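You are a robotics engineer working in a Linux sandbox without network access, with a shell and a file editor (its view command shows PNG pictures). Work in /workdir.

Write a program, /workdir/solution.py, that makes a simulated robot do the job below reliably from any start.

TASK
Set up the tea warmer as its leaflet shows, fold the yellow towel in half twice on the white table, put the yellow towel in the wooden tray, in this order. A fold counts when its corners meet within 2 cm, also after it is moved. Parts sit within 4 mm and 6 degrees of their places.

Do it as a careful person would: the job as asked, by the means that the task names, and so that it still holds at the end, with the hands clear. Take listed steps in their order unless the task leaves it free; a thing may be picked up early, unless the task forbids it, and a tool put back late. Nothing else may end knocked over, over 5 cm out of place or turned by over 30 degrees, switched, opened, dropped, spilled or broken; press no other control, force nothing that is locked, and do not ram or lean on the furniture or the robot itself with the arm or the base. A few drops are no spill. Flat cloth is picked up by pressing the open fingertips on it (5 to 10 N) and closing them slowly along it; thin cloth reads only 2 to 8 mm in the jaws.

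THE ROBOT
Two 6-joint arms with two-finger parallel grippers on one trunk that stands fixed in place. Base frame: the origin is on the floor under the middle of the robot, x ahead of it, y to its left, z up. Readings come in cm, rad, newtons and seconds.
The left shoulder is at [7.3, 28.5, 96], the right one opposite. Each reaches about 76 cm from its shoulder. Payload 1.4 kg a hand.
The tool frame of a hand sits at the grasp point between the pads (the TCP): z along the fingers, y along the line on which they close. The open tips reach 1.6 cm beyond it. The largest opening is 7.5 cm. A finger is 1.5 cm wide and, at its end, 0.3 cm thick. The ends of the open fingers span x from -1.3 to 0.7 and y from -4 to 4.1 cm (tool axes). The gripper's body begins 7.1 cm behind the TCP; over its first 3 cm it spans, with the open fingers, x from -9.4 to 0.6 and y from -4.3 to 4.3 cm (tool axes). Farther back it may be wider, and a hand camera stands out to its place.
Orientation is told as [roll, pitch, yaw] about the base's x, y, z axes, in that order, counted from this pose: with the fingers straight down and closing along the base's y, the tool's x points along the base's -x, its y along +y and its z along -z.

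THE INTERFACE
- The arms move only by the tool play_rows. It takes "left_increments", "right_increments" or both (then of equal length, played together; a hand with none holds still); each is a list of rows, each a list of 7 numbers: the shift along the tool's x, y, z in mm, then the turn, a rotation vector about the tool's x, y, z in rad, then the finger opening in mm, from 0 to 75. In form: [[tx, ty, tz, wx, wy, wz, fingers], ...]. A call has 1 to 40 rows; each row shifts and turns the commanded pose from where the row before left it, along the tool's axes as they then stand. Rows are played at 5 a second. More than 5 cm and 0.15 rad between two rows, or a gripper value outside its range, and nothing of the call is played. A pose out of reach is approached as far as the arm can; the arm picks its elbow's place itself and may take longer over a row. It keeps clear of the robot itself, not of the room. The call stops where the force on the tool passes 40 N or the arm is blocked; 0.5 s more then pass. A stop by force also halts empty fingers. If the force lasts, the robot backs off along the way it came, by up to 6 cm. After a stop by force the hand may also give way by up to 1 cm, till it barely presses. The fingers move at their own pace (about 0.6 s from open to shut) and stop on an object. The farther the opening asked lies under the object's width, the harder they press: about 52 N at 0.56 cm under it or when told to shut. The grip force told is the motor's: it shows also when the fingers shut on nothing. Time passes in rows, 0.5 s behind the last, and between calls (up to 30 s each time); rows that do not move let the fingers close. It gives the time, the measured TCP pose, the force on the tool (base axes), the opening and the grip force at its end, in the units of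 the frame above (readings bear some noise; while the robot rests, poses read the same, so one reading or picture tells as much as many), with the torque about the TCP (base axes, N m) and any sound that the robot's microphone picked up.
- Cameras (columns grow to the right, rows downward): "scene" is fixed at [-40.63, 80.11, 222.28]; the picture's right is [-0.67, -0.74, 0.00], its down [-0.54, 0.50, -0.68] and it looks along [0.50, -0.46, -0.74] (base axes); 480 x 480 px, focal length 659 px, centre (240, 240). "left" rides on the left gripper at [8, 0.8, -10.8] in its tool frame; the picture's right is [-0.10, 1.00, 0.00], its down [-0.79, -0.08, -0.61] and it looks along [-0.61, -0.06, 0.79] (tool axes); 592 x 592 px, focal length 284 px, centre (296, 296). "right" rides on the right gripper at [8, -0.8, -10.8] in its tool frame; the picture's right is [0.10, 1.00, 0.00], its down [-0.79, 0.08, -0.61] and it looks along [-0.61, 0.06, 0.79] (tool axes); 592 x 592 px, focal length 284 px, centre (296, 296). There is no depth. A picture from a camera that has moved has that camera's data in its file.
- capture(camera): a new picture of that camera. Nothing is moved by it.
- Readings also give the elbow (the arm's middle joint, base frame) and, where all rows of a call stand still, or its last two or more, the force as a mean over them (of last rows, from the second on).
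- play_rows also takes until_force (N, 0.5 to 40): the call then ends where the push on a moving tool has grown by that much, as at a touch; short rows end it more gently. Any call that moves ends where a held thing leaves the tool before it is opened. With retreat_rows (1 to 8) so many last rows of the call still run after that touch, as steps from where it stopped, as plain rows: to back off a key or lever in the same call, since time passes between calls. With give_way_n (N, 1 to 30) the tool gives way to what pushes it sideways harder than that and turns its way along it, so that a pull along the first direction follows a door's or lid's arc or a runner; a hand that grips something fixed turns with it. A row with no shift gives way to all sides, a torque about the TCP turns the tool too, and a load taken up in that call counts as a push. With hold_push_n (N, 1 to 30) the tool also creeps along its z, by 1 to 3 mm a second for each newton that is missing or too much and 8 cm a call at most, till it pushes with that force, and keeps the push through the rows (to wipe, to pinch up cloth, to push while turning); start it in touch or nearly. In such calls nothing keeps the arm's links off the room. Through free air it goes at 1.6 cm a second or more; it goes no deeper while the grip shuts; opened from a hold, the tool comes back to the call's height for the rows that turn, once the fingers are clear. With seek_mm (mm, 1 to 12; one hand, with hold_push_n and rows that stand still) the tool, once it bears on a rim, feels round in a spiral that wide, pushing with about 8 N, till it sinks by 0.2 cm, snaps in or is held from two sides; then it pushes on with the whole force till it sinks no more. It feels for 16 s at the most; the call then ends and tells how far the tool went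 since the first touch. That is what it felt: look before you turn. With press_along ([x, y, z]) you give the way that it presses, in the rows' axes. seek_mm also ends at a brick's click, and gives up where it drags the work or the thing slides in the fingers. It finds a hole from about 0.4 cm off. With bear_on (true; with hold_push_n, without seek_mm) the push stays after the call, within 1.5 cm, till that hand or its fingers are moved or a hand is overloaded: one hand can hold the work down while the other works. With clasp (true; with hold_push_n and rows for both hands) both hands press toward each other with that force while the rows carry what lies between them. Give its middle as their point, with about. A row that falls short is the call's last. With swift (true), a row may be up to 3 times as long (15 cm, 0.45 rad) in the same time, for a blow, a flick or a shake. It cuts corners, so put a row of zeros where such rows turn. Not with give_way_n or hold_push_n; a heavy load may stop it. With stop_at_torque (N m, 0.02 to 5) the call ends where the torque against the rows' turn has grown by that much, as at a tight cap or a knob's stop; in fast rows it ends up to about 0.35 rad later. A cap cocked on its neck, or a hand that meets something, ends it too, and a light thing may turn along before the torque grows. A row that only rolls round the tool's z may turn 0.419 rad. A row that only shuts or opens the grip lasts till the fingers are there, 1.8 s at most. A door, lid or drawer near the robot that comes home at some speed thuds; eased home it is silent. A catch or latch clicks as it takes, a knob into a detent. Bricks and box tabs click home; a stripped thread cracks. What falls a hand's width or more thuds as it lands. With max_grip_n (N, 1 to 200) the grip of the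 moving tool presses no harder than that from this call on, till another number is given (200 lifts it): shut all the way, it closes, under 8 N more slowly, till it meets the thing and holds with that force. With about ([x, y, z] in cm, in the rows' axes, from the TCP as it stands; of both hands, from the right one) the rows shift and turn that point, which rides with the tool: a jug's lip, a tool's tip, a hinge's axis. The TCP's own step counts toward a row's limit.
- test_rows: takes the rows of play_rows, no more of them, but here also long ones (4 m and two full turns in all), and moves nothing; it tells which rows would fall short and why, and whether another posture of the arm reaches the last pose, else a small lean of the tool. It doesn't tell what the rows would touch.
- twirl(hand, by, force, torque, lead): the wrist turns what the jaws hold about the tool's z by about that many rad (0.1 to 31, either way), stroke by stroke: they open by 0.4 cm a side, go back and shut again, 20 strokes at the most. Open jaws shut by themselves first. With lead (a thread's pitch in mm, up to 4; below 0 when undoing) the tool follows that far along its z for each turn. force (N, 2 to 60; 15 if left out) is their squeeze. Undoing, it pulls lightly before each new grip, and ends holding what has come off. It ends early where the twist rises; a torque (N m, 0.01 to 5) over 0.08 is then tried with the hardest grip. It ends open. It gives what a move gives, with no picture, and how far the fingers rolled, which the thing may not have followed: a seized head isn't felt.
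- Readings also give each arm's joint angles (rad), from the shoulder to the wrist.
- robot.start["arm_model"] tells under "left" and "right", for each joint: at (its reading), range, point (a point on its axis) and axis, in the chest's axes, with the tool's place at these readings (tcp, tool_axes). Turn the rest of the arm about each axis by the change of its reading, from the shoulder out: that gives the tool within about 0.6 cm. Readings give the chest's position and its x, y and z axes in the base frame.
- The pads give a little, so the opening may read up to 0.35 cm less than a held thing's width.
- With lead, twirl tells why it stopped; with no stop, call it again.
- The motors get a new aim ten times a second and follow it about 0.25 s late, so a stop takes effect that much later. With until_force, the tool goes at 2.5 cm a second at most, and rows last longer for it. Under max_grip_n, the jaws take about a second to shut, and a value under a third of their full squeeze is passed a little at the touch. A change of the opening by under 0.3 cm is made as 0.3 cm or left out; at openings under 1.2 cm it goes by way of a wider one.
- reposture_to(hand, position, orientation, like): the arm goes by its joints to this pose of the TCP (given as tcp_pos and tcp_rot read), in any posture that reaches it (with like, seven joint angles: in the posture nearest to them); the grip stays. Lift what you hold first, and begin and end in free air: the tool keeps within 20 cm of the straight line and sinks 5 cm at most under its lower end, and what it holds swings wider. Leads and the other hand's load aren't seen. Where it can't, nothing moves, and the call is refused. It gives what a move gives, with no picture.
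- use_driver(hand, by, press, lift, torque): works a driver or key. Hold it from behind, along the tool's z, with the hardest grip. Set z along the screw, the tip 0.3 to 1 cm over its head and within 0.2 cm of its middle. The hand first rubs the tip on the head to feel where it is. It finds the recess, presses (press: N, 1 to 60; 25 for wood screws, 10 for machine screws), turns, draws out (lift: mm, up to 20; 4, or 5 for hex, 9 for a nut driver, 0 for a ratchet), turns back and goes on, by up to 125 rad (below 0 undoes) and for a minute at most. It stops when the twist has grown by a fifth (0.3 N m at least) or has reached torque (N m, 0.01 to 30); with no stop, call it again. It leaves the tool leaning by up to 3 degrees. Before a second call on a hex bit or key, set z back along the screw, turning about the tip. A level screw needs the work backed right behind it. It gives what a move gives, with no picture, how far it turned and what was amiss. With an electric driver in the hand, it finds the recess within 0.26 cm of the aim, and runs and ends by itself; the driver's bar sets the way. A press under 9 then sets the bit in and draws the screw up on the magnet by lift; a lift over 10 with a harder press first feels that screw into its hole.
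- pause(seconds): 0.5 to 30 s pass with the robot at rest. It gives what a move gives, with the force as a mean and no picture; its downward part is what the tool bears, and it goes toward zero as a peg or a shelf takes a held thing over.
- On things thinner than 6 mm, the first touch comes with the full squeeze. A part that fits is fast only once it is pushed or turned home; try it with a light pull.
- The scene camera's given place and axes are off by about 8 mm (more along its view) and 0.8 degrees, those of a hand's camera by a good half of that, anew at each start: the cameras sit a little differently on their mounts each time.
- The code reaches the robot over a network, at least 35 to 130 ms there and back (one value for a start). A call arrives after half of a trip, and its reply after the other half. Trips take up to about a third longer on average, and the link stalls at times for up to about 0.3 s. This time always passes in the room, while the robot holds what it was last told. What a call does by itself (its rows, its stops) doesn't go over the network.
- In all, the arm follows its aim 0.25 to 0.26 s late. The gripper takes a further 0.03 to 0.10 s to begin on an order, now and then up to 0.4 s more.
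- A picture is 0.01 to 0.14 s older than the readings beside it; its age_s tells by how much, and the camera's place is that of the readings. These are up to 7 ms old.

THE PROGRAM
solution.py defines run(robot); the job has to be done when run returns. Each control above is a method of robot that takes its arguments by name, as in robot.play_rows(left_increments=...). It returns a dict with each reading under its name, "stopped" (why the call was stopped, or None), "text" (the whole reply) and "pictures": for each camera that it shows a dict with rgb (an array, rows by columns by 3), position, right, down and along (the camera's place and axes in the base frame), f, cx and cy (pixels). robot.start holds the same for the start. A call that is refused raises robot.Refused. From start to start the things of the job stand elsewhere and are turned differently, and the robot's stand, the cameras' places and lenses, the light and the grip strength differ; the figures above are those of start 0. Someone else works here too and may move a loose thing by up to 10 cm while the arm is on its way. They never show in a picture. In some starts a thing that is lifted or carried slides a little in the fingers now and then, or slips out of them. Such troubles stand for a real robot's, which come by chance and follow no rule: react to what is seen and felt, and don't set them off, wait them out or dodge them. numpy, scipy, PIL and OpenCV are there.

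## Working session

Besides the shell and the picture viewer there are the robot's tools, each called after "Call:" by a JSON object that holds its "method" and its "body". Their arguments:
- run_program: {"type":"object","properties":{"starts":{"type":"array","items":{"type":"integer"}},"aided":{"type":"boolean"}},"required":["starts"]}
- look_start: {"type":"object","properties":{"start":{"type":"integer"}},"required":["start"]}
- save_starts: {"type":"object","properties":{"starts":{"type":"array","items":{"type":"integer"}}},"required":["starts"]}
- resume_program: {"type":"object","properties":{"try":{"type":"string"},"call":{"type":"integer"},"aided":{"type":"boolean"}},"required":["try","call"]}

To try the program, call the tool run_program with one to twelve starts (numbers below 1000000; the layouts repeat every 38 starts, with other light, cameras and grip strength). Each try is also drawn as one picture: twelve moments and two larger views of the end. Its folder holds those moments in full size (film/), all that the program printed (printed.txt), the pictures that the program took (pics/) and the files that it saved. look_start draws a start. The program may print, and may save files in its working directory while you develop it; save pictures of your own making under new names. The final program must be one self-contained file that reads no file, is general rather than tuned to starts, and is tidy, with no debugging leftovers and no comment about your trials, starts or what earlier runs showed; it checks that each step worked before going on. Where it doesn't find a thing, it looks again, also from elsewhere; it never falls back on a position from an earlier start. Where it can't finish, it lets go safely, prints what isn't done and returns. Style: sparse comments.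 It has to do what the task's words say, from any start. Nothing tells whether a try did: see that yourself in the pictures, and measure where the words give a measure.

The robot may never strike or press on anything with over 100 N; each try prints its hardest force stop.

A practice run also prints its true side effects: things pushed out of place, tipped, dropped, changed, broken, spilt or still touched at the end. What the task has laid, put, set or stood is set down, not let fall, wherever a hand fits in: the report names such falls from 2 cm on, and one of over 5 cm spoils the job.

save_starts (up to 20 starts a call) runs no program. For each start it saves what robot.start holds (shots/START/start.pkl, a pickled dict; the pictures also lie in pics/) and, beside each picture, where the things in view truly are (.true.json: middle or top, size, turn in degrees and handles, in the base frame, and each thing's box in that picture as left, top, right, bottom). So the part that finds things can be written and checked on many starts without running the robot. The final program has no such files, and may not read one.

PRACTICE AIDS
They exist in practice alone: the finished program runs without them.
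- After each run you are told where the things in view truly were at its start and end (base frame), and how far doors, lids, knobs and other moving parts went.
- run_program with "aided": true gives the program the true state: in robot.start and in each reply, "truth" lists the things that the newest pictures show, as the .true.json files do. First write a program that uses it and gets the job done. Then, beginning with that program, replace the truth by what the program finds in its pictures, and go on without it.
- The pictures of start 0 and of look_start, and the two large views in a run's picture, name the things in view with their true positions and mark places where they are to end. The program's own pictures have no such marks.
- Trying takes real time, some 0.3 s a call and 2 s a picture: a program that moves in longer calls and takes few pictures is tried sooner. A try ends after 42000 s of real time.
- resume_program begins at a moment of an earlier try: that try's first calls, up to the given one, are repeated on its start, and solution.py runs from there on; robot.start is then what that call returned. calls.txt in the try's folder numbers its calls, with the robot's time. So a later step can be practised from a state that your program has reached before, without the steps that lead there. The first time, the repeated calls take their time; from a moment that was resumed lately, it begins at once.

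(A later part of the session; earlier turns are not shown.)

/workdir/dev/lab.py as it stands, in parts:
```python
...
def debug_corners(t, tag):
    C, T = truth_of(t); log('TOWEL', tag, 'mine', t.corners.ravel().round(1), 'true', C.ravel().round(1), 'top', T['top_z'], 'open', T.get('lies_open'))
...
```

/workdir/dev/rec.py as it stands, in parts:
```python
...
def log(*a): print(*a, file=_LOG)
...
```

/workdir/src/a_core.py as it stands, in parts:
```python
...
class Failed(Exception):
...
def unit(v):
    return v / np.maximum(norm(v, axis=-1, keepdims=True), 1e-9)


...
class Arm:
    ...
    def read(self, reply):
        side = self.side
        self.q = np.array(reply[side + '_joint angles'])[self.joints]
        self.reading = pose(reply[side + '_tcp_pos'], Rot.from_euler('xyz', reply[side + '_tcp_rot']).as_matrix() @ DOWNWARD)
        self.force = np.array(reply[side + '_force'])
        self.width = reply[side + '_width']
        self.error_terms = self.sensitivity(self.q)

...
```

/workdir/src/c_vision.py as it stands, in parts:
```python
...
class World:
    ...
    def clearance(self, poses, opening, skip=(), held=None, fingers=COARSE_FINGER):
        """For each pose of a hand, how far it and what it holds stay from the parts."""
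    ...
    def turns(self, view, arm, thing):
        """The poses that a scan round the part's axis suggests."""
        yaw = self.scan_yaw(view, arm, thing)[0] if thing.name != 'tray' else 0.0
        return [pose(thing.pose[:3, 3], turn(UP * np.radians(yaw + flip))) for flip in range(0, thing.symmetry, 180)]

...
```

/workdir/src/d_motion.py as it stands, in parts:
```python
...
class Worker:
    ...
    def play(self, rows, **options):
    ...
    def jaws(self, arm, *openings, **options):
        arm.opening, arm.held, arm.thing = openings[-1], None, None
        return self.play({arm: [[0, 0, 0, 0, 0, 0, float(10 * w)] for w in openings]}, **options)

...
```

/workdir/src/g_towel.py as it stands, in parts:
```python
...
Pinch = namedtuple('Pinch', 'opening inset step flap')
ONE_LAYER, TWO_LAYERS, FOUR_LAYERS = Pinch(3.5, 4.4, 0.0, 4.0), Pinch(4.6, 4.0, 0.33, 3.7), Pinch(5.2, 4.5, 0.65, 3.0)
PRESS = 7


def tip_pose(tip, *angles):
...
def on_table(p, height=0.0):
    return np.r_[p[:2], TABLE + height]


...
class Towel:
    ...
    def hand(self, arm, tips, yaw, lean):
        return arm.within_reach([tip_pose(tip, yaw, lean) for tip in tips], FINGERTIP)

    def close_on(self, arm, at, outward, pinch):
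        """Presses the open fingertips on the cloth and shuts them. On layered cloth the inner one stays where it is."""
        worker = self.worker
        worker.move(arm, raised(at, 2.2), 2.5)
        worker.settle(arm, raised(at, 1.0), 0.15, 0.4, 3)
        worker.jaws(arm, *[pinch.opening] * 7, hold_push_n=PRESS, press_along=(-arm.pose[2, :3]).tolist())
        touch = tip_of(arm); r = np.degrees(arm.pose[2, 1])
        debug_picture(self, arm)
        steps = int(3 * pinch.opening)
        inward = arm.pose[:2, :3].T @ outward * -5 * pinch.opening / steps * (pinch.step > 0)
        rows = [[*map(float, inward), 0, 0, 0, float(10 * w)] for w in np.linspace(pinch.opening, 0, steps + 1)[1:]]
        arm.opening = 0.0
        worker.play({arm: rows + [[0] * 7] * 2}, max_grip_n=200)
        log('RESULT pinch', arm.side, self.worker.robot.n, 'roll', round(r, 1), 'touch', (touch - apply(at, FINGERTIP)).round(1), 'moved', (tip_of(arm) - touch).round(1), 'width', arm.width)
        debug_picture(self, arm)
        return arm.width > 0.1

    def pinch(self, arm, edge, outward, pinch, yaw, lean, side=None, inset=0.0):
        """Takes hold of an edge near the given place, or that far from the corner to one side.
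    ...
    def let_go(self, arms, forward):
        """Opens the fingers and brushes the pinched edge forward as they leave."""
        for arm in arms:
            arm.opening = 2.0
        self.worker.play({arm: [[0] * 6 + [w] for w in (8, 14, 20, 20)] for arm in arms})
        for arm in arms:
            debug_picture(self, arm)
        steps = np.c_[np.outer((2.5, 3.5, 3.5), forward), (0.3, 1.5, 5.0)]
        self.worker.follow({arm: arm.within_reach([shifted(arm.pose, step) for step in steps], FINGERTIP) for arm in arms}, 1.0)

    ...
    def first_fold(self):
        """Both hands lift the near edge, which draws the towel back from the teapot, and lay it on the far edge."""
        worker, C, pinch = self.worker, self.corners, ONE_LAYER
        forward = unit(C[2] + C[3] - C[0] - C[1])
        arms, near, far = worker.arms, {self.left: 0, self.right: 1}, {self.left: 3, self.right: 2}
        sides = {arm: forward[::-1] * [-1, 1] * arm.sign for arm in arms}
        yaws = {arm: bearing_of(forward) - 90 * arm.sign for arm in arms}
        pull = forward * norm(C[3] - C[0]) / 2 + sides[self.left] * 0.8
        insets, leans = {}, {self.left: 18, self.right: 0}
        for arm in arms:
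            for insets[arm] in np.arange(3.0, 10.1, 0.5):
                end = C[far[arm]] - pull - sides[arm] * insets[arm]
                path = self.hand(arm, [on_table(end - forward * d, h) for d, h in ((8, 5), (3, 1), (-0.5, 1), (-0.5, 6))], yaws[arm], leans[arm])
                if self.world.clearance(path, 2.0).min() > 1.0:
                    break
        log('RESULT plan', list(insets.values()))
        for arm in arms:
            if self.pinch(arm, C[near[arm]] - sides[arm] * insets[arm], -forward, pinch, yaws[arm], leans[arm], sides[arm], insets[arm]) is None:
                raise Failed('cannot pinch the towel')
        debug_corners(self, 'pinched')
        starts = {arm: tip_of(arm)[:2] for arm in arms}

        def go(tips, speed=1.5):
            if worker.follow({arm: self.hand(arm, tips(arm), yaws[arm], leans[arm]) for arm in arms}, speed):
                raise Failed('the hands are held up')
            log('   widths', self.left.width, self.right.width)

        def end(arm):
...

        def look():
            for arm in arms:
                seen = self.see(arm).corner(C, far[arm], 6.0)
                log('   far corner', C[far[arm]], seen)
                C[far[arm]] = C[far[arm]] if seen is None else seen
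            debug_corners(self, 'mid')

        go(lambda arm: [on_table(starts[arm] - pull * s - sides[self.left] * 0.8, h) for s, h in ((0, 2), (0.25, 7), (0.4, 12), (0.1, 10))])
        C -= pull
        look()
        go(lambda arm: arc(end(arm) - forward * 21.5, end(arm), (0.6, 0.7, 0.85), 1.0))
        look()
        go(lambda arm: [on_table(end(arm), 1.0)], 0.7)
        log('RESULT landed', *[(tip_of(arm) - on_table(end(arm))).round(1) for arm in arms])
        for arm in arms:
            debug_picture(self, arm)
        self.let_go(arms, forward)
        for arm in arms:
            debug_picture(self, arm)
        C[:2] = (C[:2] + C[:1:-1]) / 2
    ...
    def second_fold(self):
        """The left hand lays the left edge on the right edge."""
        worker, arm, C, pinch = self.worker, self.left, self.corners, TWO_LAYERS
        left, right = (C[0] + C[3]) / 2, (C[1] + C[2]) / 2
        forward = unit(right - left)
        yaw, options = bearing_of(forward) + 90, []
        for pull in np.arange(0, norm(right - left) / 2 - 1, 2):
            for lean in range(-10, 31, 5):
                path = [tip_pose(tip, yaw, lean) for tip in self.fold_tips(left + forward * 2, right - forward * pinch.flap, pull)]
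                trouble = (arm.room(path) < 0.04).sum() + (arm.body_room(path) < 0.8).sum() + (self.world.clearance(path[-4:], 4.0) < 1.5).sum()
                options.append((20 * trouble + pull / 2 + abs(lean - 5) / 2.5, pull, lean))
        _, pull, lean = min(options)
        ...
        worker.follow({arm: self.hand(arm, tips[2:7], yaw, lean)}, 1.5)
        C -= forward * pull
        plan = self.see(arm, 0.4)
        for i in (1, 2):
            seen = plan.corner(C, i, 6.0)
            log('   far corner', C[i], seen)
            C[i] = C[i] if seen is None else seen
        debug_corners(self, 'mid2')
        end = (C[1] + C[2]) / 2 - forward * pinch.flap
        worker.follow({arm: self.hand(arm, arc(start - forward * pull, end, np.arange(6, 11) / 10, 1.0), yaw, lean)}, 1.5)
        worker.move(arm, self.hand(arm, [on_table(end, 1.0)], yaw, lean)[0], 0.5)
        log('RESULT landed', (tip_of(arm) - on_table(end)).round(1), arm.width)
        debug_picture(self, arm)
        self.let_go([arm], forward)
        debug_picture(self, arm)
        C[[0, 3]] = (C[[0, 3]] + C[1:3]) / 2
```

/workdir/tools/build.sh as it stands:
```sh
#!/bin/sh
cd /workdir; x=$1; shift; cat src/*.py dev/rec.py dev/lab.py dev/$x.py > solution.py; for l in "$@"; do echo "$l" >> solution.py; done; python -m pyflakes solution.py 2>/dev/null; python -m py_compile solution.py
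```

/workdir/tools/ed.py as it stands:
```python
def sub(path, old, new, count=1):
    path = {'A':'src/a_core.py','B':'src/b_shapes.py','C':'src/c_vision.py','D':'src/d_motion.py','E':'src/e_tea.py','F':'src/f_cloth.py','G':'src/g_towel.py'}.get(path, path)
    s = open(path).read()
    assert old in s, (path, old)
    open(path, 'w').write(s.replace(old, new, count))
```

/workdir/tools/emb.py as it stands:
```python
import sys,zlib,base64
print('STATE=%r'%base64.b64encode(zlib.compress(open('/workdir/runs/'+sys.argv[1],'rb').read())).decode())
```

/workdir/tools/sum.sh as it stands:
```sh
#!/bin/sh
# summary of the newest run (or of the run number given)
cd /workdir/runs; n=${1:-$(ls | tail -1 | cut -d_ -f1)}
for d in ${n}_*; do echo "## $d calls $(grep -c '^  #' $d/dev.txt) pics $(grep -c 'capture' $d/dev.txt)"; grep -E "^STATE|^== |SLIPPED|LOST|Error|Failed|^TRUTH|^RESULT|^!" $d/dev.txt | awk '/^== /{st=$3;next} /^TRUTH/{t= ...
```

View /workdir/view/m.png

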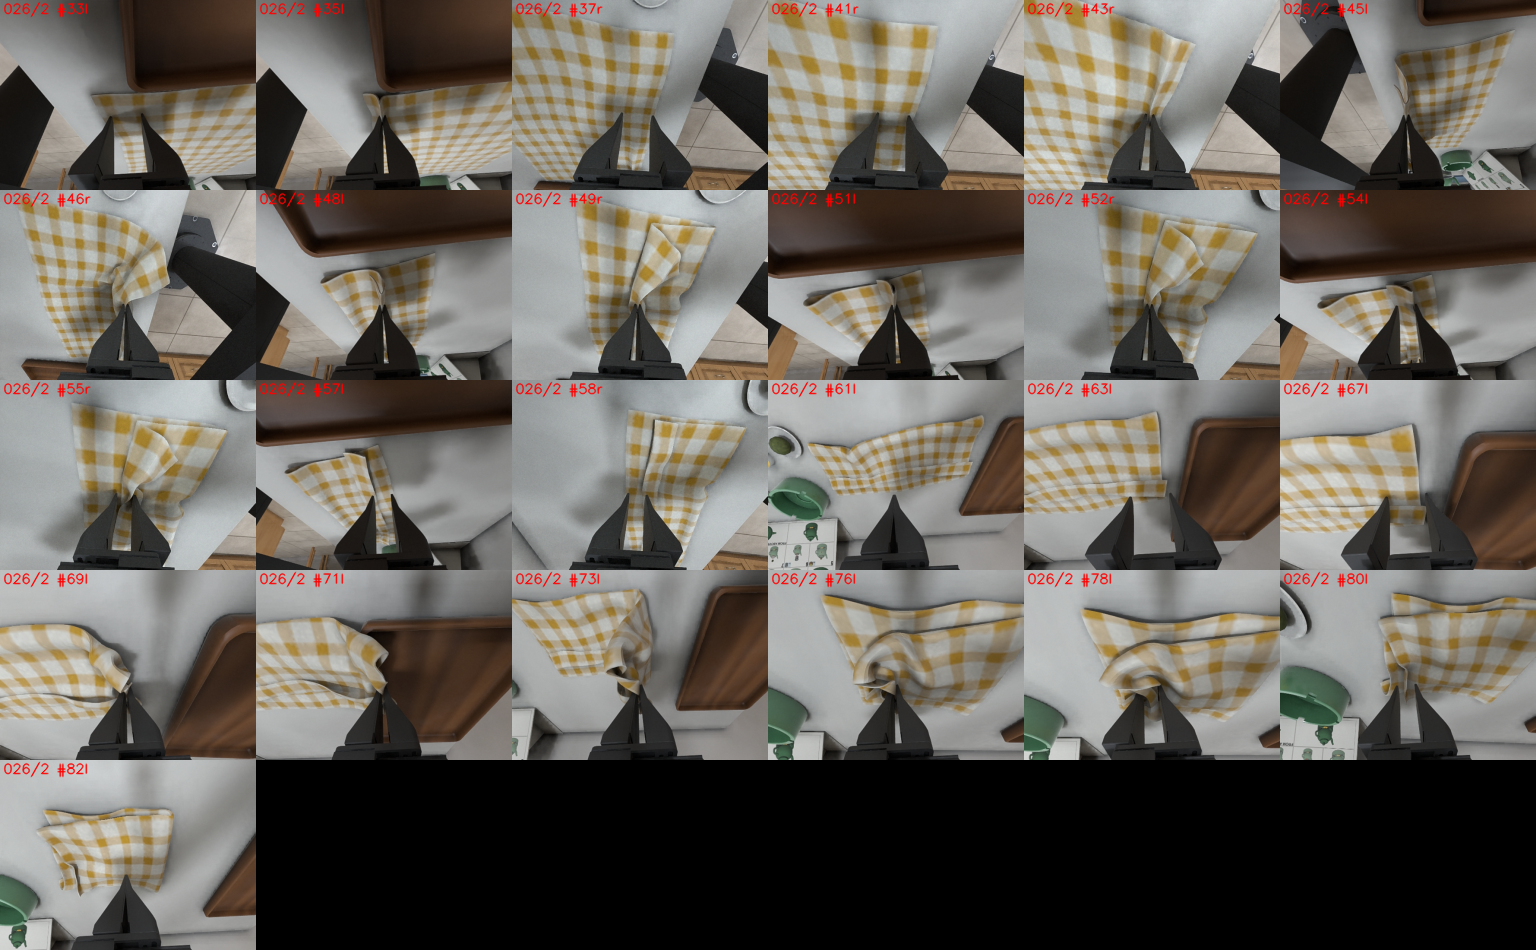

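```bash
cd /workdir && python - <<'E'
import sys,re; sys.path.insert(0,'tools')
from ed import sub
s=open('src/g_towel.py').read()
s=s.replace("Pinch(3.5, 4.4, 0.0, 4.0), Pinch(4.6, 4.0, 0.33, 3.7)","Pinch(3.6, 2.9, 0.13, 2.9), Pinch(3.8, 3.1, 0.3, 3.1)")
a=s.index("        insets, leans = {}"); b=s.index("        debug_corners(self, 'pinched')")
s=s[:a]+'''        inset, turns = 2.5, {}
        for arm in arms:
            for turns[arm] in range(0, 46, 5):
                end = C[far[arm]] - pull - sides[arm] * inset + forward
                tips = [on_table(end - forward * d, h) for d, h in ((8, 5), (3, 1), (0, 1), (0, 6))]
                if self.world.clearance(self.hand(arm, tips, yaws[arm] + arm.sign * turns[arm], 0), 2.0).min() > 1.0:
                    break
        log('RESULT plan', list(turns.values()))
        for arm in arms:
            if self.pinch(arm, C[near[arm]] - sides[arm] * inset, -forward, pinch, yaws[arm], 0, sides[arm], inset) is None:
                raise Failed('cannot pinch the towel')
'''+s[b:]
s=s.replace("insets[arm]","inset").replace("tips(arm), yaws[arm], leans[arm])","tips(arm), yaws[arm], 0)")
s=s.replace('''        C -= pull
        look()
''','''        C -= pull
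        look()
        yaws = {arm: yaws[arm] + arm.sign * turns[arm] for arm in arms}
''')
s=s.replace("((0, 2), (0.25, 7), (0.4, 12), (0.1, 10))","((0, 2), (0.25, 7), (0.4, 13), (0.1, 11))").replace("forward * 21.5","forward * 24")
s=s.replace("np.outer((2.5, 3.5, 3.5), forward), (0.3, 1.5, 5.0)","np.outer((1.5, 2.5, 2.5), forward), (0.2, 1.2, 5.0)")
# second fold: hold nearer the loose corners
s=s.replace("left, right = (C[0] + C[3]) / 2, (C[1] + C[2]) / 2","left, right = C[3] + unit(C[0] - C[3]) * HOLD, C[2] + unit(C[1] - C[2]) * HOLD")
s=s.replace("end = (C[1] + C[2]) / 2 - forward * pinch.flap","end = C[2] + unit(C[1] - C[2]) * HOLD - forward * pinch.flap")
s=s.replace("PRESS = 7\n","PRESS = 7\nHOLD = 6.0\n")
open('src/g_towel.py','w').write(s)
sub('G','''        worker.play({arm: rows + [[0] * 7] * 2}, max_grip_n=200)
''','''        if worker.play({arm: rows + [[0] * 7] * 2}, max_grip_n=200):
            worker.jaws(arm, 0, 0, 0)
''')
E
tools/build.sh x8
```

```text
(no output)
```

Call:
{"method": "run_program", "body": {"starts": [2,12], "aided": true}}

```text
start 2: the program ran to its end; ended at 153 s after 82 calls; force stops 0; side effects: none; picture: runs/027_start2/film.png
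truly, at the start (base frame, cm): green tea warmer middle [54.0, -24.5, 76.5], turned -45.0 degrees; tealight middle [42.3, -26.7, 74.8], turned -85.0 degrees; cross grate middle [37.0, -39.5, 74.6], turned -41.0 degrees; green teapot middle [51.7, -51.4, 78.4], turned -172.0 degrees; ginger piece middle [34.2, -28.8, 74.8], turned -87.0 degrees; steel infuser middle [51.6, -36.6, 77.0], turned -94.0 degrees; blooming tea ball middle [39.9, -19.5, 76.0], turned -99.0 degrees; green teapot lid middle [35.8, -56.7, 75.9], turned -76.0 degrees; yellow towel middle [51.5, 2.9, 74.1], its own corners [[35.4, 21.2, 74.2], [36.6, -15.0, 74.3], [66.7, -14.9, 74.1], [65.5, 21.4, 74.1]], 100% lying open; white table top [56.5, -8.0, 74.0], turned -90.0 degrees; towel tray top [52.9, 33.0, 74.5], turned -1.0 degrees; little dish middle [39.9, -19.5, 74.6], turned -99.0 degrees; gingerbread roof middle [31.5, -80.5, 75.2], turned 0.0 degrees; lower tree half middle [45.5, -76.1, 78.7], turned -90.0 degrees; gingerbread fence middle [40.5, -80.5, 76.9], turned -90.0 degrees; wooden tray middle [52.9, 33.0, 75.2], turned -1.0 degrees
truly, at the end (base frame, cm): green tea warmer middle [54.0, -24.5, 76.5], turned -45.0 degrees; tealight middle [42.3, -26.7, 74.8], turned -85.0 degrees; cross grate middle [37.0, -39.5, 74.6], turned -41.0 degrees; green teapot middle [51.7, -51.4, 78.4], turned -172.0 degrees; ginger piece middle [34.2, -28.8, 74.8], turned -87.0 degrees; steel infuser middle [51.6, -36.6, 77.0], turned -94.0 degrees; blooming tea ball middle [39.9, -19.5, 76.0], turned -99.0 degrees; green teapot lid middle [35.8, -56.7, 75.9], turned -76.0 degrees; yellow towel middle [50.7, 4.6, 74.7], its own corners [[57.9, -5.2, 75.0], [58.4, -4.0, 74.2], [55.8, -5.4,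 74.1], [54.7, -0.9, 75.5]], 28% lying open; white table top [56.5, -8.0, 74.0], turned -90.0 degrees; towel tray top [52.9, 33.0, 74.5], turned -1.0 degrees; little dish middle [39.9, -19.5, 74.6], turned -99.0 degrees; wooden tray middle [52.9, 33.0, 75.2], turned -1.0 degrees

start 12: the program ran to its end; ended at 139 s after 83 calls; force stops 0; side effects: none; picture: runs/027_start12/film.png
truly, at the start (base frame, cm): green tea warmer middle [44.0, -24.5, 76.5], turned -45.0 degrees; tealight middle [32.3, -27.3, 74.8], turned -89.0 degrees; cross grate middle [28.0, -36.6, 74.6], turned -45.0 degrees; green teapot middle [41.5, -46.5, 78.4], turned 179.0 degrees; ginger piece middle [23.8, -34.6, 74.8], turned -93.0 degrees; steel infuser middle [43.0, -35.5, 77.0], turned -90.0 degrees; blooming tea ball middle [27.8, -19.6, 76.0], turned -93.0 degrees; green teapot lid middle [25.7, -55.0, 75.9], turned -112.0 degrees; yellow towel middle [41.5, 2.9, 74.1], its own corners [[25.4, 21.2, 74.2], [26.6, -15.0, 74.3], [56.7, -14.9, 74.1], [55.5, 21.4, 74.1]], 100% lying open; white table top [46.5, -8.0, 74.0], turned -90.0 degrees; towel tray top [44.8, 32.6, 74.5], turned 0.0 degrees; little dish middle [27.8, -19.6, 74.6], turned -93.0 degrees; teapot leaflet middle [63.9, -38.0, 85.4], turned -90.0 degrees; wooden tray middle [44.8, 32.6, 75.2], turned 0.0 degrees
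truly, at the end (base frame, cm): green tea warmer middle [44.0, -24.5, 76.5], turned -45.0 degrees; tealight middle [32.3, -27.3, 74.8], turned -89.0 degrees; cross grate middle [28.0, -36.6, 74.6], turned -45.0 degrees; green teapot middle [41.5, -46.5, 78.4], turned 179.0 degrees; ginger piece middle [23.8, -34.6, 74.8], turned -93.0 degrees; steel infuser middle [43.0, -35.5, 77.0], turned -90.0 degrees; blooming tea ball middle [27.8, -19.6, 76.0], turned -93.0 degrees; green teapot lid middle [25.7, -55.0, 75.9], turned -112.0 degrees; yellow towel middle [39.8, -1.1, 74.7], its own corners [[47.4, -9.2, 75.5], [47.7, -9.1, 75.8], [47.1, -10.0, 74.1], [44.4, -7.3, 75.1]], 27% lying open; white table top [46.5, -8.0, 74.0], turned -90.0 degrees; little dish middle [27.8, -19.6, 74.6], turned -93.0 degrees; wooden tray middle [44.8, 32.6, 75.2], turned 0.0 degrees; teapot leaflet middle [63.9, -38.0, 85.4], turned -90.0 degrees; lower tree half middle [35.5, -76.1, 78.7], turned -90.0 degrees
```

```bash
cd /workdir && tools/sum.sh; for s in 2 12; do grep -hE "TOWEL" runs/027_start$s/dev.txt | cut -c1-190 | tail -n +2; grep -hE "row [0-9]" runs/027_start$s/dev.txt | head -3; done
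```

```text
## 027_start12 calls 88 pics 39
: STATE state.pkl call 27
: RESULT plan [0, 45]
: RESULT pinch left 35 roll 1.3 touch [ 0.1 -0.   0.2] moved [ 1.4 -0.   0. ] width 0.23
: RESULT pinch right 43 roll -1.0 touch [ 0.  -0.1  0.2] moved [ 1.5 -0.1  0. ] width 0.23
: RESULT landed [ 0.2 -0.5  1. ] [0.1 0.7 1.3]
: RESULT fold1 # 62 0-3 [ 2.5 -0.2  0.6] 1-2 [-0.3  0.3  1.7] top 75.8 open 0.51
: STATE state1.pkl call 62
: RESULT plan2 [3. 6. 5.]
: RESULT pinch left 69 roll -3.7 touch [-0.  -0.1 -0.1] moved [ 0.2 -1.6  0.1] width 0.25
: RESULT landed [ 0.2 -0.1  0.8] 0.25
: RESULT fold2 # 83 0-3 [ 3.  -1.9  0.4] 1-2 [0.6 0.9 1.7] 0-1 [-0.3 -0.1 -0.3] 3-2 [-2.7  2.7  1. ] max 3.9 top 77.9 open 0.27
: STATE state2.pkl call 83

## 027_start2 calls 87 pics 39
: STATE state.pkl call 27
: RESULT plan [0, 45]
: RESULT pinch left 34 roll 1.4 touch [ 0.1 -0.   0.1] moved [1.5 0.1 0. ] width 0.24
: RESULT pinch right 42 roll -1.3 touch [-0.   0.1  0. ] moved [ 1.6 -0.1  0. ] width 0.22
: RESULT landed [ 0.2 -0.5  1.1] [0.  0.4 1.3]
: RESULT fold1 # 61 0-3 [ 3.2 -0.6  1. ] 1-2 [1.2 0.3 1.3] top 75.7 open 0.53
: STATE state1.pkl call 61
: RESULT plan2 [12. 12. 20.]
: RESULT pinch left 68 roll -3.4 touch [ 0.1 -0.1 -0. ] moved [ 0.6 -1.7  0.1] width 0.22
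: RESULT landed [0.1 0.  0.9] 0.22
: RESULT fold2 # 82 0-3 [ 3.2 -4.3 -0.5] 1-2 [2.6 1.4 0.1] 0-1 [-0.5 -1.2  0.8] 3-2 [-1.1  4.5  1.4] max 5.4 top 79.0 open 0.28
: STATE state2.pkl call 82

TOWEL pinched mine [ 37.1  20.5  37.4 -15.5  67.6 -16.   67.2  20.3] true [ 38.3  21.3  74.2  38.2 -14.1  74.3  65.9 -14.8  74.1  64.9  21.5  74.1] top 75.6 open 0.98
TOWEL mid mine [ 22.   19.9  22.3 -16.1  56.1 -16.9  56.   19.5] true [ 36.8  20.3  83.9  36.9 -14.9  84.1  55.5 -16.   74.1  54.3  20.3  74.1] top 85.4 open 0.66
TOWEL mid mine [ 22.   19.9  22.3 -16.1  56.4 -16.9  56.   19.7] true [ 48.   19.9  78.3  47.3 -13.4  78.3  55.5 -16.   74.1  54.3  20.3  74.1] top 79.6 open 0.51
TOWEL survey mine [ 43.5  19.4  42.8 -17.8  58.3 -16.8  59.1  18.6] true [ 57.5  19.5  75.1  56.9 -15.7  75.4  55.7 -16.   74.1  54.3  20.1  74.1] top 75.7 open 0.53
TOWEL mid2 mine [43.8 31.4 43.1 -5.8 59.2 -5.3 59.4 30.6] true [57.2 14.7 90.5 58.1 -3.5 75.3 56.2 -5.1 74.1 54.3 14.3 87.4] top 90.5 open 0.33
TOWEL survey mine [44.1 12.5 43.3 -5.4 58.4 -5.9 60.2 12.3] true [57.9 -5.2 75.  58.4 -4.  74.2 55.8 -5.4 74.1 54.7 -0.9 75.5] top 79.0 open 0.28
TOWEL pinched mine [ 25.5  21.   26.5 -15.   56.9 -14.8  55.8  21.2] true [ 28.   21.2  74.2  28.1 -14.2  74.3  55.8 -14.9  74.1  54.8  21.4  74.1] top 75.6 open 0.97
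TOWEL mid mine [ 10.4  20.1  11.4 -15.8  44.8 -15.6  43.5  20.9] true [ 26.4  20.4  84.1  26.7 -15.   84.1  45.  -15.6  74.1  43.2  20.7  74.1] top 85.4 open 0.65
TOWEL mid mine [ 10.4  20.1  11.4 -15.8  45.  -15.6  43.5  21. ] true [ 37.2  20.2  78.2  36.3 -13.3  78.2  45.  -15.6  74.1  43.1  20.7  74.1] top 79.5 open 0.52
TOWEL survey mine [ 30.5  20.2  32.  -16.9  47.  -15.2  45.9  20.4] true [ 45.6  20.2  74.7  45.2 -15.4  75.8  45.5 -15.7  74.1  43.1  20.4  74.1] top 75.8 open 0.51
TOWEL mid2 mine [ 30.3  26.2  33.  -11.   47.7  -9.2  45.7  26.4] true [43.1  9.9 89.5 46.6 -9.  75.9 46.6 -9.9 74.1 43.   9.4 87. ] top 89.5 open 0.33
TOWEL survey mine [ 30.9   6.4  34.  -11.7  48.8  -9.   46.3   8.6] true [ 47.4  -9.2  75.5  47.7  -9.1  75.8  47.1 -10.   74.1  44.4  -7.3  75.1] top 77.9 open 0.27
```

```bash
cd /workdir && ls && wc -l src/*.py dev/lab.py dev/rec.py && cat tools/build.sh tools/rb.sh && ls runs 2>/dev/null | tail; ls -d 0* | tail
```

```text
__pycache__
dev
pics
runs
shots
solution.py
src
start0
tools
view
  228 src/a_core.py
  180 src/b_shapes.py
  409 src/c_vision.py
  142 src/d_motion.py
  318 src/e_tea.py
   72 src/f_cloth.py
  238 src/g_towel.py
   29 dev/lab.py
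   65 dev/rec.py
 1681 total
#!/bin/sh
cd /workdir; x=$1; shift; cat src/*.py dev/rec.py dev/lab.py dev/$x.py > solution.py; for l in "$@"; do echo "$l" >> solution.py; done; python -m pyflakes solution.py 2>/dev/null; python -m py_compile solution.py
#!/bin/sh
# rb.sh xN run/state.pkl [lines]
cd /workdir; x=$1; st=$2; shift; shift; tools/build.sh $x "$@"; python tools/emb.py $st >> solution.py
023_start12
023_start2
024_start12
024_start2
025_start12
025_start2
026_start12
026_start2
027_start12
027_start2ls: cannot access '0*': No such file or directory
```

```bash
cd /workdir && cat src/a_core.py src/d_motion.py
```

```text
"""Sets up the tea warmer, folds the towel twice and lays it in the tray. Lengths are in cm."""
from collections import namedtuple
from itertools import product

import cv2
import numpy as np
from scipy import ndimage
from scipy.interpolate import CubicSpline
from scipy.spatial import ConvexHull, cKDTree
from scipy.spatial.transform import Rotation as Rot

TABLE = 74.0  # the world frame is tied to the table top; the hand cameras find how far off the arms read it
UP = np.array([0.0, 0.0, 1.0])
DOWNWARD = np.diag([-1.0, 1.0, -1.0])
norm = np.linalg.norm


class Failed(Exception):
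    pass


class Slipped(Exception):
    pass


class Moved(Exception):
    pass


# ---------------------------------------------------------------- poses

def pose(p, R=np.eye(3)):
    T = np.eye(4)
    T[:3, :3], T[:3, 3] = R, p
    return T


def turn(v):
    return Rot.from_rotvec(v).as_matrix()


def turn_of(R):
    return Rot.from_matrix(R).as_rotvec()


def apply(T, X):
    return np.asarray(X, float) @ T[:3, :3].T + T[:3, 3]


def inv(T):
    return pose(-T[:3, :3].T @ T[:3, 3], T[:3, :3].T)


def nudged(T, e):
    """T shifted by e[:3] and turned about its own origin by e[3:], in base axes."""
    return pose(T[:3, 3] + e[:3], turn(e[3:]) @ T[:3, :3])


def shifted(T, d):
    return pose(T[:3, 3] + d, T[:3, :3])


def gap(A, B):
    """The nudge that takes A to B."""
    return np.r_[B[:3, 3] - A[:3, 3], turn_of(B[:3, :3] @ A[:3, :3].T)]


def raised(T, dz):
    return shifted(T, UP * dz)


def between(A, B, step=2.5):
    g = gap(A, B)
    n = int(max(norm(g[:3]) / step, norm(g[3:]) / 0.2)) + 1
    return [nudged(A, g * (i + 1) / n) for i in range(n)]


def aim(p, yaw=0.0, lean=0.0, roll=0.0):
    """Tool pose in degrees; lean tips the fingers away from the hand's camera."""
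    return pose(p, Rot.from_euler('xyz', [roll, -lean, yaw], degrees=True).as_matrix() @ DOWNWARD)


def yaw_of(T):
    return np.degrees(np.arctan2(T[1, 0], T[0, 0]))


def hand_yaw(T):
    return np.degrees(np.arctan2(-T[0, 1], T[1, 1]))


def tilt_of(T):
    return np.degrees(np.arccos(min(1.0, T[2, 2])))


def wrap(angle, period=360.0):
    return (angle + period / 2) % period - period / 2


def heading(yaw):
    return np.array([np.cos(np.radians(yaw)), np.sin(np.radians(yaw)), 0.0])


def unit(v):
    return v / np.maximum(norm(v, axis=-1, keepdims=True), 1e-9)


# ---------------------------------------------------------------- arms

class Arm:
    """Kinematics of one arm, and a linear model of how far the tool lies from its reading."""

    MASSES = (1.0, 0.8, 0.4, 0.75)
    # Spread of: tool offset, joint offsets, joint sag per N m, base height, and what is left over at a posture.
    SPREAD = np.r_[[0.25] * 3, np.radians([1.5, 1.5, 3.0]), np.radians([1.0, 1.5, 1.5, 1.5, 1.5, 3.0]),
                   np.radians([0.01, 0.2, 0.3, 0.7, 1.5, 1.5]), 0.7, [0.1] * 3, np.radians([0.3] * 3)]

    def __init__(self, start, side):
        model = start['arm_model'][side]
        self.side = side
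        self.sign = 1.0 if side == 'left' else -1.0
        self.joints = [j for j, (low, high) in enumerate(model['range']) if high > low]
        chest = pose(start['chest position'], np.array(start['chest axes']).T)
        self.at = np.array(model['at'])[self.joints]
        self.low, self.high = np.array(model['range'])[self.joints].T
        self.axes = unit(np.array(model['axis'])[self.joints]) @ chest[:3, :3].T
        self.points = apply(chest, np.array(model['point'])[self.joints])
        self.tool = chest @ pose(model['tcp'], turn(turn_of(np.array(model['tool_axes']).T)))
        self.opening, self.held, self.thing = 7.5, None, None
        self.load, self.load_at = 0.0, np.zeros(3)
        self.errors = np.zeros(len(self.SPREAD))
        self.mount = self.white = None
        self.read(start)

    def read(self, reply):
        side = self.side
        self.q = np.array(reply[side + '_joint angles'])[self.joints]
        self.reading = pose(reply[side + '_tcp_pos'], Rot.from_euler('xyz', reply[side + '_tcp_rot']).as_matrix() @ DOWNWARD)
        self.force = np.array(reply[side + '_force'])
        self.width = reply[side + '_width']
        self.error_terms = self.sensitivity(self.q)

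    @property
    def pose(self):
        return nudged(self.reading, self.error_terms @ self.errors)

    def persistence(self, q):
        """The share of the leftover error at the present posture that also holds at q."""
        return np.exp(-norm(q - self.q) / 0.5 - 0.02)

    def commands(self, poses):
        """The readings at which the tool truly has these poses."""
        postures = self.inverse([nudged(T, -self.error_terms @ self.errors) for T in poses])[0]
        return [nudged(T, -self.sensitivity(q) @ np.r_[self.errors[:-6], self.errors[-6:] * self.persistence(q)])
                for T, q in zip(poses, postures)]

    def room(self, poses):
        return self.inverse([nudged(T, -self.error_terms @ self.errors) for T in poses])[1]

    def body_room(self, poses):
        """How far the camera and the hand's corners stay from the robot's own platform and shoulders."""
        marks = [(8, 0.8 * self.sign, -10.8), (0.6, 5, -8), (0.6, -5, -8)]
        X = abs(np.array([apply(nudged(T, -self.error_terms @ self.errors), marks) for T in poses]))
        platform = norm(np.maximum(X - [14.8, 44, 82.8], 0), axis=2)
        shoulder = norm(X[..., :2] - [6, 30], axis=2) - 4.4
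        return (np.minimum(platform, shoulder) - [4.3, 2.7, 2.7]).min(1)

    def bearing(self, p):
        x, y = p[:2] - self.points[0, :2]
        return np.degrees(np.arctan2(y, x))

    def within_reach(self, poses, pivot=np.zeros(3)):
        """The poses, leant outward or inward as far as the arm needs."""
        poses = list(poses)
        for _ in range(10):
            leans = np.where(self.body_room(poses) < 0.3, -0.06, 0.08 * (self.room(poses) < 0.04))
            if not leans.any():
                break
            axes = [heading(self.bearing(T[:3, 3]) * (lean > 0) - 90) * lean for T, lean in zip(poses, leans)]
            poses = [nudged(T @ pose(pivot), np.r_[0, 0, 0, axis]) @ pose(-pivot) for T, axis in zip(poses, axes)]
        return poses

    def forward(self, q):
        n = len(q)
        R, t = np.tile(np.eye(3), (n, 1, 1)), np.zeros((n, 3))
        axes, points = np.zeros((n, 6, 3)), np.zeros((n, 6, 3))
        for j, (a, p) in enumerate(zip(self.axes, self.points)):
            axes[:, j], points[:, j] = R @ a, R @ p + t
            R = R @ turn(np.outer(q[:, j] - self.at[j], a))
            t = points[:, j] - R @ p
        tcp = R @ self.tool[:3, 3] + t
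        jacobian = np.concatenate([np.cross(axes, tcp[:, None] - points), axes], 2).transpose(0, 2, 1)
        return tcp, R @ self.tool[:3, :3], jacobian, axes, points

    def inverse(self, poses):
        """Joint angles for the poses, and the room (rad) left to the limits; negative when out of reach."""
        T = np.array(poses)
        offset = T[:, :2, 3] - self.points[0, :2]
        q = np.tile([0.0, 0.5, 1.4, 0.9, 1.57, 0.0], (len(T), 1))
        q[:, 0] = np.arctan2(offset[:, 1], offset[:, 0]) * self.axes[0, 2]
        weight = np.repeat([0.1, 1.0], 3)
        for _ in range(22):
            tcp, R, J = self.forward(q)[:3]
            e = np.c_[T[:, :3, 3] - tcp, turn_of(T[:, :3, :3] @ R.transpose(0, 2, 1))] * weight
            J = J * weight[:, None]
            Jt = J.transpose(0, 2, 1)
            step = np.linalg.solve(Jt @ J + 0.003 * np.eye(6), Jt @ e[..., None])[..., 0]
            step /= np.maximum(1.0, abs(step).max(1, keepdims=True) / 0.4)
            q = np.clip(q + step, self.low - [0, 0, -0.1, 0.5, 0, 1.2], self.high + [0, 0, 0, 0.5, 0, 1.2])
        room = np.minimum(q - self.low - [0, 0, 0.2, 0, 0.3, 0], self.high - q - [0, 0, 0, 0, 0.3, 0]).min(1)
        return q, np.where(norm(e, axis=1) < 0.01, room, -1.0)

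    def sensitivity(self, q):
        """Nudge of the true tool pose per unit of each error term."""
        tcp, R, J, axes, points = (v[0] for v in self.forward(q[None]))
        weights = zip(self.MASSES + (self.load,), (*points[2:5], points[5] + 4 * R[:, 2], tcp + R @ self.load_at), (2, 3, 4, 6, 6))
        torque = sum(m * 0.098 * (axes * np.cross(UP, x - points)).sum(1) * (np.arange(6) < k) for m, x, k in weights)
        return np.c_[np.kron(np.eye(2), R), J, J * torque, np.eye(6)[:, 2], np.eye(6)]


def rows_between(start, stops, openings, counts):
    rows = []
    for stop, opening, n in zip(stops, openings, counts):
        R, step = start[:3, :3], gap(start, stop) / n
        for _ in range(n):
            rows.append([*map(float, R.T @ step[:3] * 10), *map(float, R.T @ step[3:]), float(opening * 10)])
            R = turn(step[3:]) @ R
        start = stop
    return rows


# ---------------------------------------------------------------- moving and looking

class Worker:
    def __init__(self, robot):
        self.robot = robot
        self.left, self.right = self.arms = [Arm(robot.start, side) for side in ('left', 'right')]
        self.world = World(self.arms)
        self.things = self.world.things

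    def play(self, rows, **options):
        reply = self.robot.play_rows(**{arm.side + '_increments': r for arm, r in rows.items()}, **options)
        for arm in self.arms:
            before = arm.q
            arm.read(reply)
            if arm in rows:
                self.world.arm_moved(arm, before)
        stopped = reply['stopped'] or ('short' if len(rows) > 1 and 'out of reach' in reply['text'] else None)
        if any(arm.held and (arm.width < 0.7 * arm.held or 'left the tool' in (stopped or '')) for arm in self.arms):
            raise Slipped
        return stopped

    def follow(self, paths, speed=4.0, **options):
        """Moves each arm through its list of poses, all in step. Gives the reason if the move was stopped."""
        paths = {arm: arm.commands(path) for arm, path in paths.items()}
        lengths = [[max(norm(g[:3]) / speed, norm(g[3:]) / min(0.12, 0.05 * speed)) for g in map(gap, [arm.reading] + path, path)]
                   for arm, path in paths.items()]
        counts = np.max(lengths, axis=0).astype(int) + 1
        rows = {arm: rows_between(arm.reading, path, [arm.opening] * len(path), counts) for arm, path in paths.items()}
        for first in range(0, counts.sum(), 40):
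            stopped = self.play({arm: r[first:first + 40] for arm, r in rows.items()}, **options)
            if stopped:
                return stopped
        return None

    def reaches(self, arm, T):
        rows = rows_between(arm.reading, arm.commands([raised(T, 3), raised(T, -0.3)]), [arm.opening] * 2, [1, 1])
        return 'row 2' not in self.robot.test_rows(**{arm.side + '_increments': rows})['text']

    def move(self, arm, T, speed=2.0, **options):
        return self.follow({arm: [T]}, speed, **options)

    def settle(self, arm, T, across=0.15, height=0.15, tries=4):
        """Trims the tool onto T. The last stretch always leads down, so that the joints' friction acts the same way."""
        for _ in range(tries):
            miss = gap(arm.pose, T)
            if norm(miss[:2]) < across and abs(miss[2]) < height and norm(miss[3:]) < 0.015:
                return
            bob = miss[2] > -0.5 and (miss[2] > height or norm(miss[:2]) > 0.25)
            self.follow({arm: [raised(T, 0.9), T] if bob else [T]}, 0.6)

    def lift(self, arm, height, speed=1.5):
        self.move(arm, arm.within_reach([raised(arm.pose, height)])[0], speed)

    def jaws(self, arm, *openings, **options):
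        arm.opening, arm.held, arm.thing = openings[-1], None, None
        return self.play({arm: [[0, 0, 0, 0, 0, 0, float(10 * w)] for w in openings]}, **options)

    def travel(self, arm, T):
        """Goes up, across and down to T, no higher than needed to pass the parts."""
        start, opening, held = arm.pose, max(arm.opening, arm.width), arm.thing
        for height in max(start[2, 3], T[2, 3]) + np.arange(0, 24, 1.5):
            over = [raised(start, height - start[2, 3]), raised(T, height - T[2, 3])]
            across = arm.within_reach(over[:1] + between(*over))
            if self.world.clearance(across, opening, held=held).min() > (2.4 if arm.load else 1.7):
                break
        path = across[:1] * 2 + across[2:-1:2] + across[-1:] * 2 + [T]
        stopped = self.follow({arm: path}, 2.5 if held else 4.9)
        log('   travel', arm.side, T[:3, 3], round(hand_yaw(T)), 'height', round(height, 1), 'miss', gap(arm.pose, T)[:3])
        return stopped

    def picture(self, arm):
        view = View(self.robot.capture(camera=arm.side)['pictures'][arm.side], arm.white)
        arm.white = view.white
        if arm.mount is None:
            mount, quality = camera_mount(view, arm.reading, arm.width)
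            log('   mount', arm.side, mount[:3, 3], quality)
            arm.mount = mount
        view.pose = arm.pose @ arm.mount
        return view

    def look(self, arm, *watched):
        """Fits all known parts in a new picture. Watched parts may have shifted a little."""
        world, view = self.world, self.picture(arm)
        for thing in watched:
            world.loosen(thing, 0.12)
        before = world.snapshot()
        met = world.fit(view, arm, world.known(), rough=True)
        view.edges_before = view.edges
        view.sizes = {thing: len(E) for thing, E in view.edges.items()}
        view.lost = [thing for thing in met if met[thing] < (0.6 if thing in watched else 0.45)]
        if view.lost:
            world.restore(before)
            for thing in sorted(view.lost, key=view.sizes.get, reverse=True):
                if view.sizes[thing] < 20:
                    break
                world.loosen(thing, 0.8)
                share = world.fit(view, arm, world.trusted(view, thing), True).get(thing, 0)
                log('     wide', thing.name, round(met[thing], 2), round(share, 2))
                if share > 0.65:
                    view.lost.remove(thing)
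                    found = thing.pose
                world.restore(before)
                if thing not in view.lost:
                    thing.pose = found
                    world.loosen(thing, 0.8)
                    before = world.snapshot()
            view.lost = [thing for thing in view.lost if met[thing] < 0.45]
            met = world.fit(view, arm, world.trusted(view))
        view.met = met
        debug_look(self, arm, view)
        return view

    def easiest(self, arm, poses, cost):
        cost = np.array(cost) + 1000 * (arm.room(poses) < 0.05) + 500 * (arm.body_room(poses) < 0.8)
        order = np.argsort(cost)[:30]
        cost[order] += 300 * (self.world.clearance([poses[i] for i in order], 7.5) < 1.5)
        return poses[order[cost[order].argmin()]]

    def viewpoint(self, arm, target, distance=24.0, yaw=0.0):
        """A pose from which the hand's camera sees the target clear of the fingers."""
        ahead = apply(arm.mount, distance * unit(np.array([0.0, -0.5, 1.0])))
        choices = [(y, lean) for y in range(-75, 76, 15) for lean in range(-10, 46, 5)]
        poses = [aim(target - aim(0, y, lean)[:3, :3] @ ahead, y, lean) for y, lean in choices]
        return self.easiest(arm, poses, [abs(y - yaw) / 4 + abs(lean - 5) for y, lean in choices])

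    def overview(self, arm, points, yaw=0.0):
        """A pose from which the hand's camera sees all the points clear of the shut fingers, closely and steeply."""
        poses, cost = [], []
        for y, lean, distance, row in product(range(-60, 31, 15), range(0, 41, 10), range(22, 50, 4), (-0.5, -0.4, -0.3)):
            R = aim(0, y, lean)[:3, :3]
            T = pose(points.mean(0) - R @ apply(arm.mount, distance * unit(np.array([0.0, row, 1.0]))), R)
            X = apply(inv(T @ arm.mount), points)
            u, v = X[:, :2].T / X[:, 2]
            if T[2, 3] > TABLE + 8 and abs(u).max() < 0.9 and v.min() > -0.92 and (v - 0.6 * abs(u)).max() < -0.17:
                poses.append(T)
                cost.append(abs(y - yaw) / 4 + abs(lean - 10) / 4 + distance / 2)
        return self.easiest(arm, poses, cost)

    def park(self, arm):
        self.travel(arm, aim((27, arm.sign * 40, 99), 0, 10))
```

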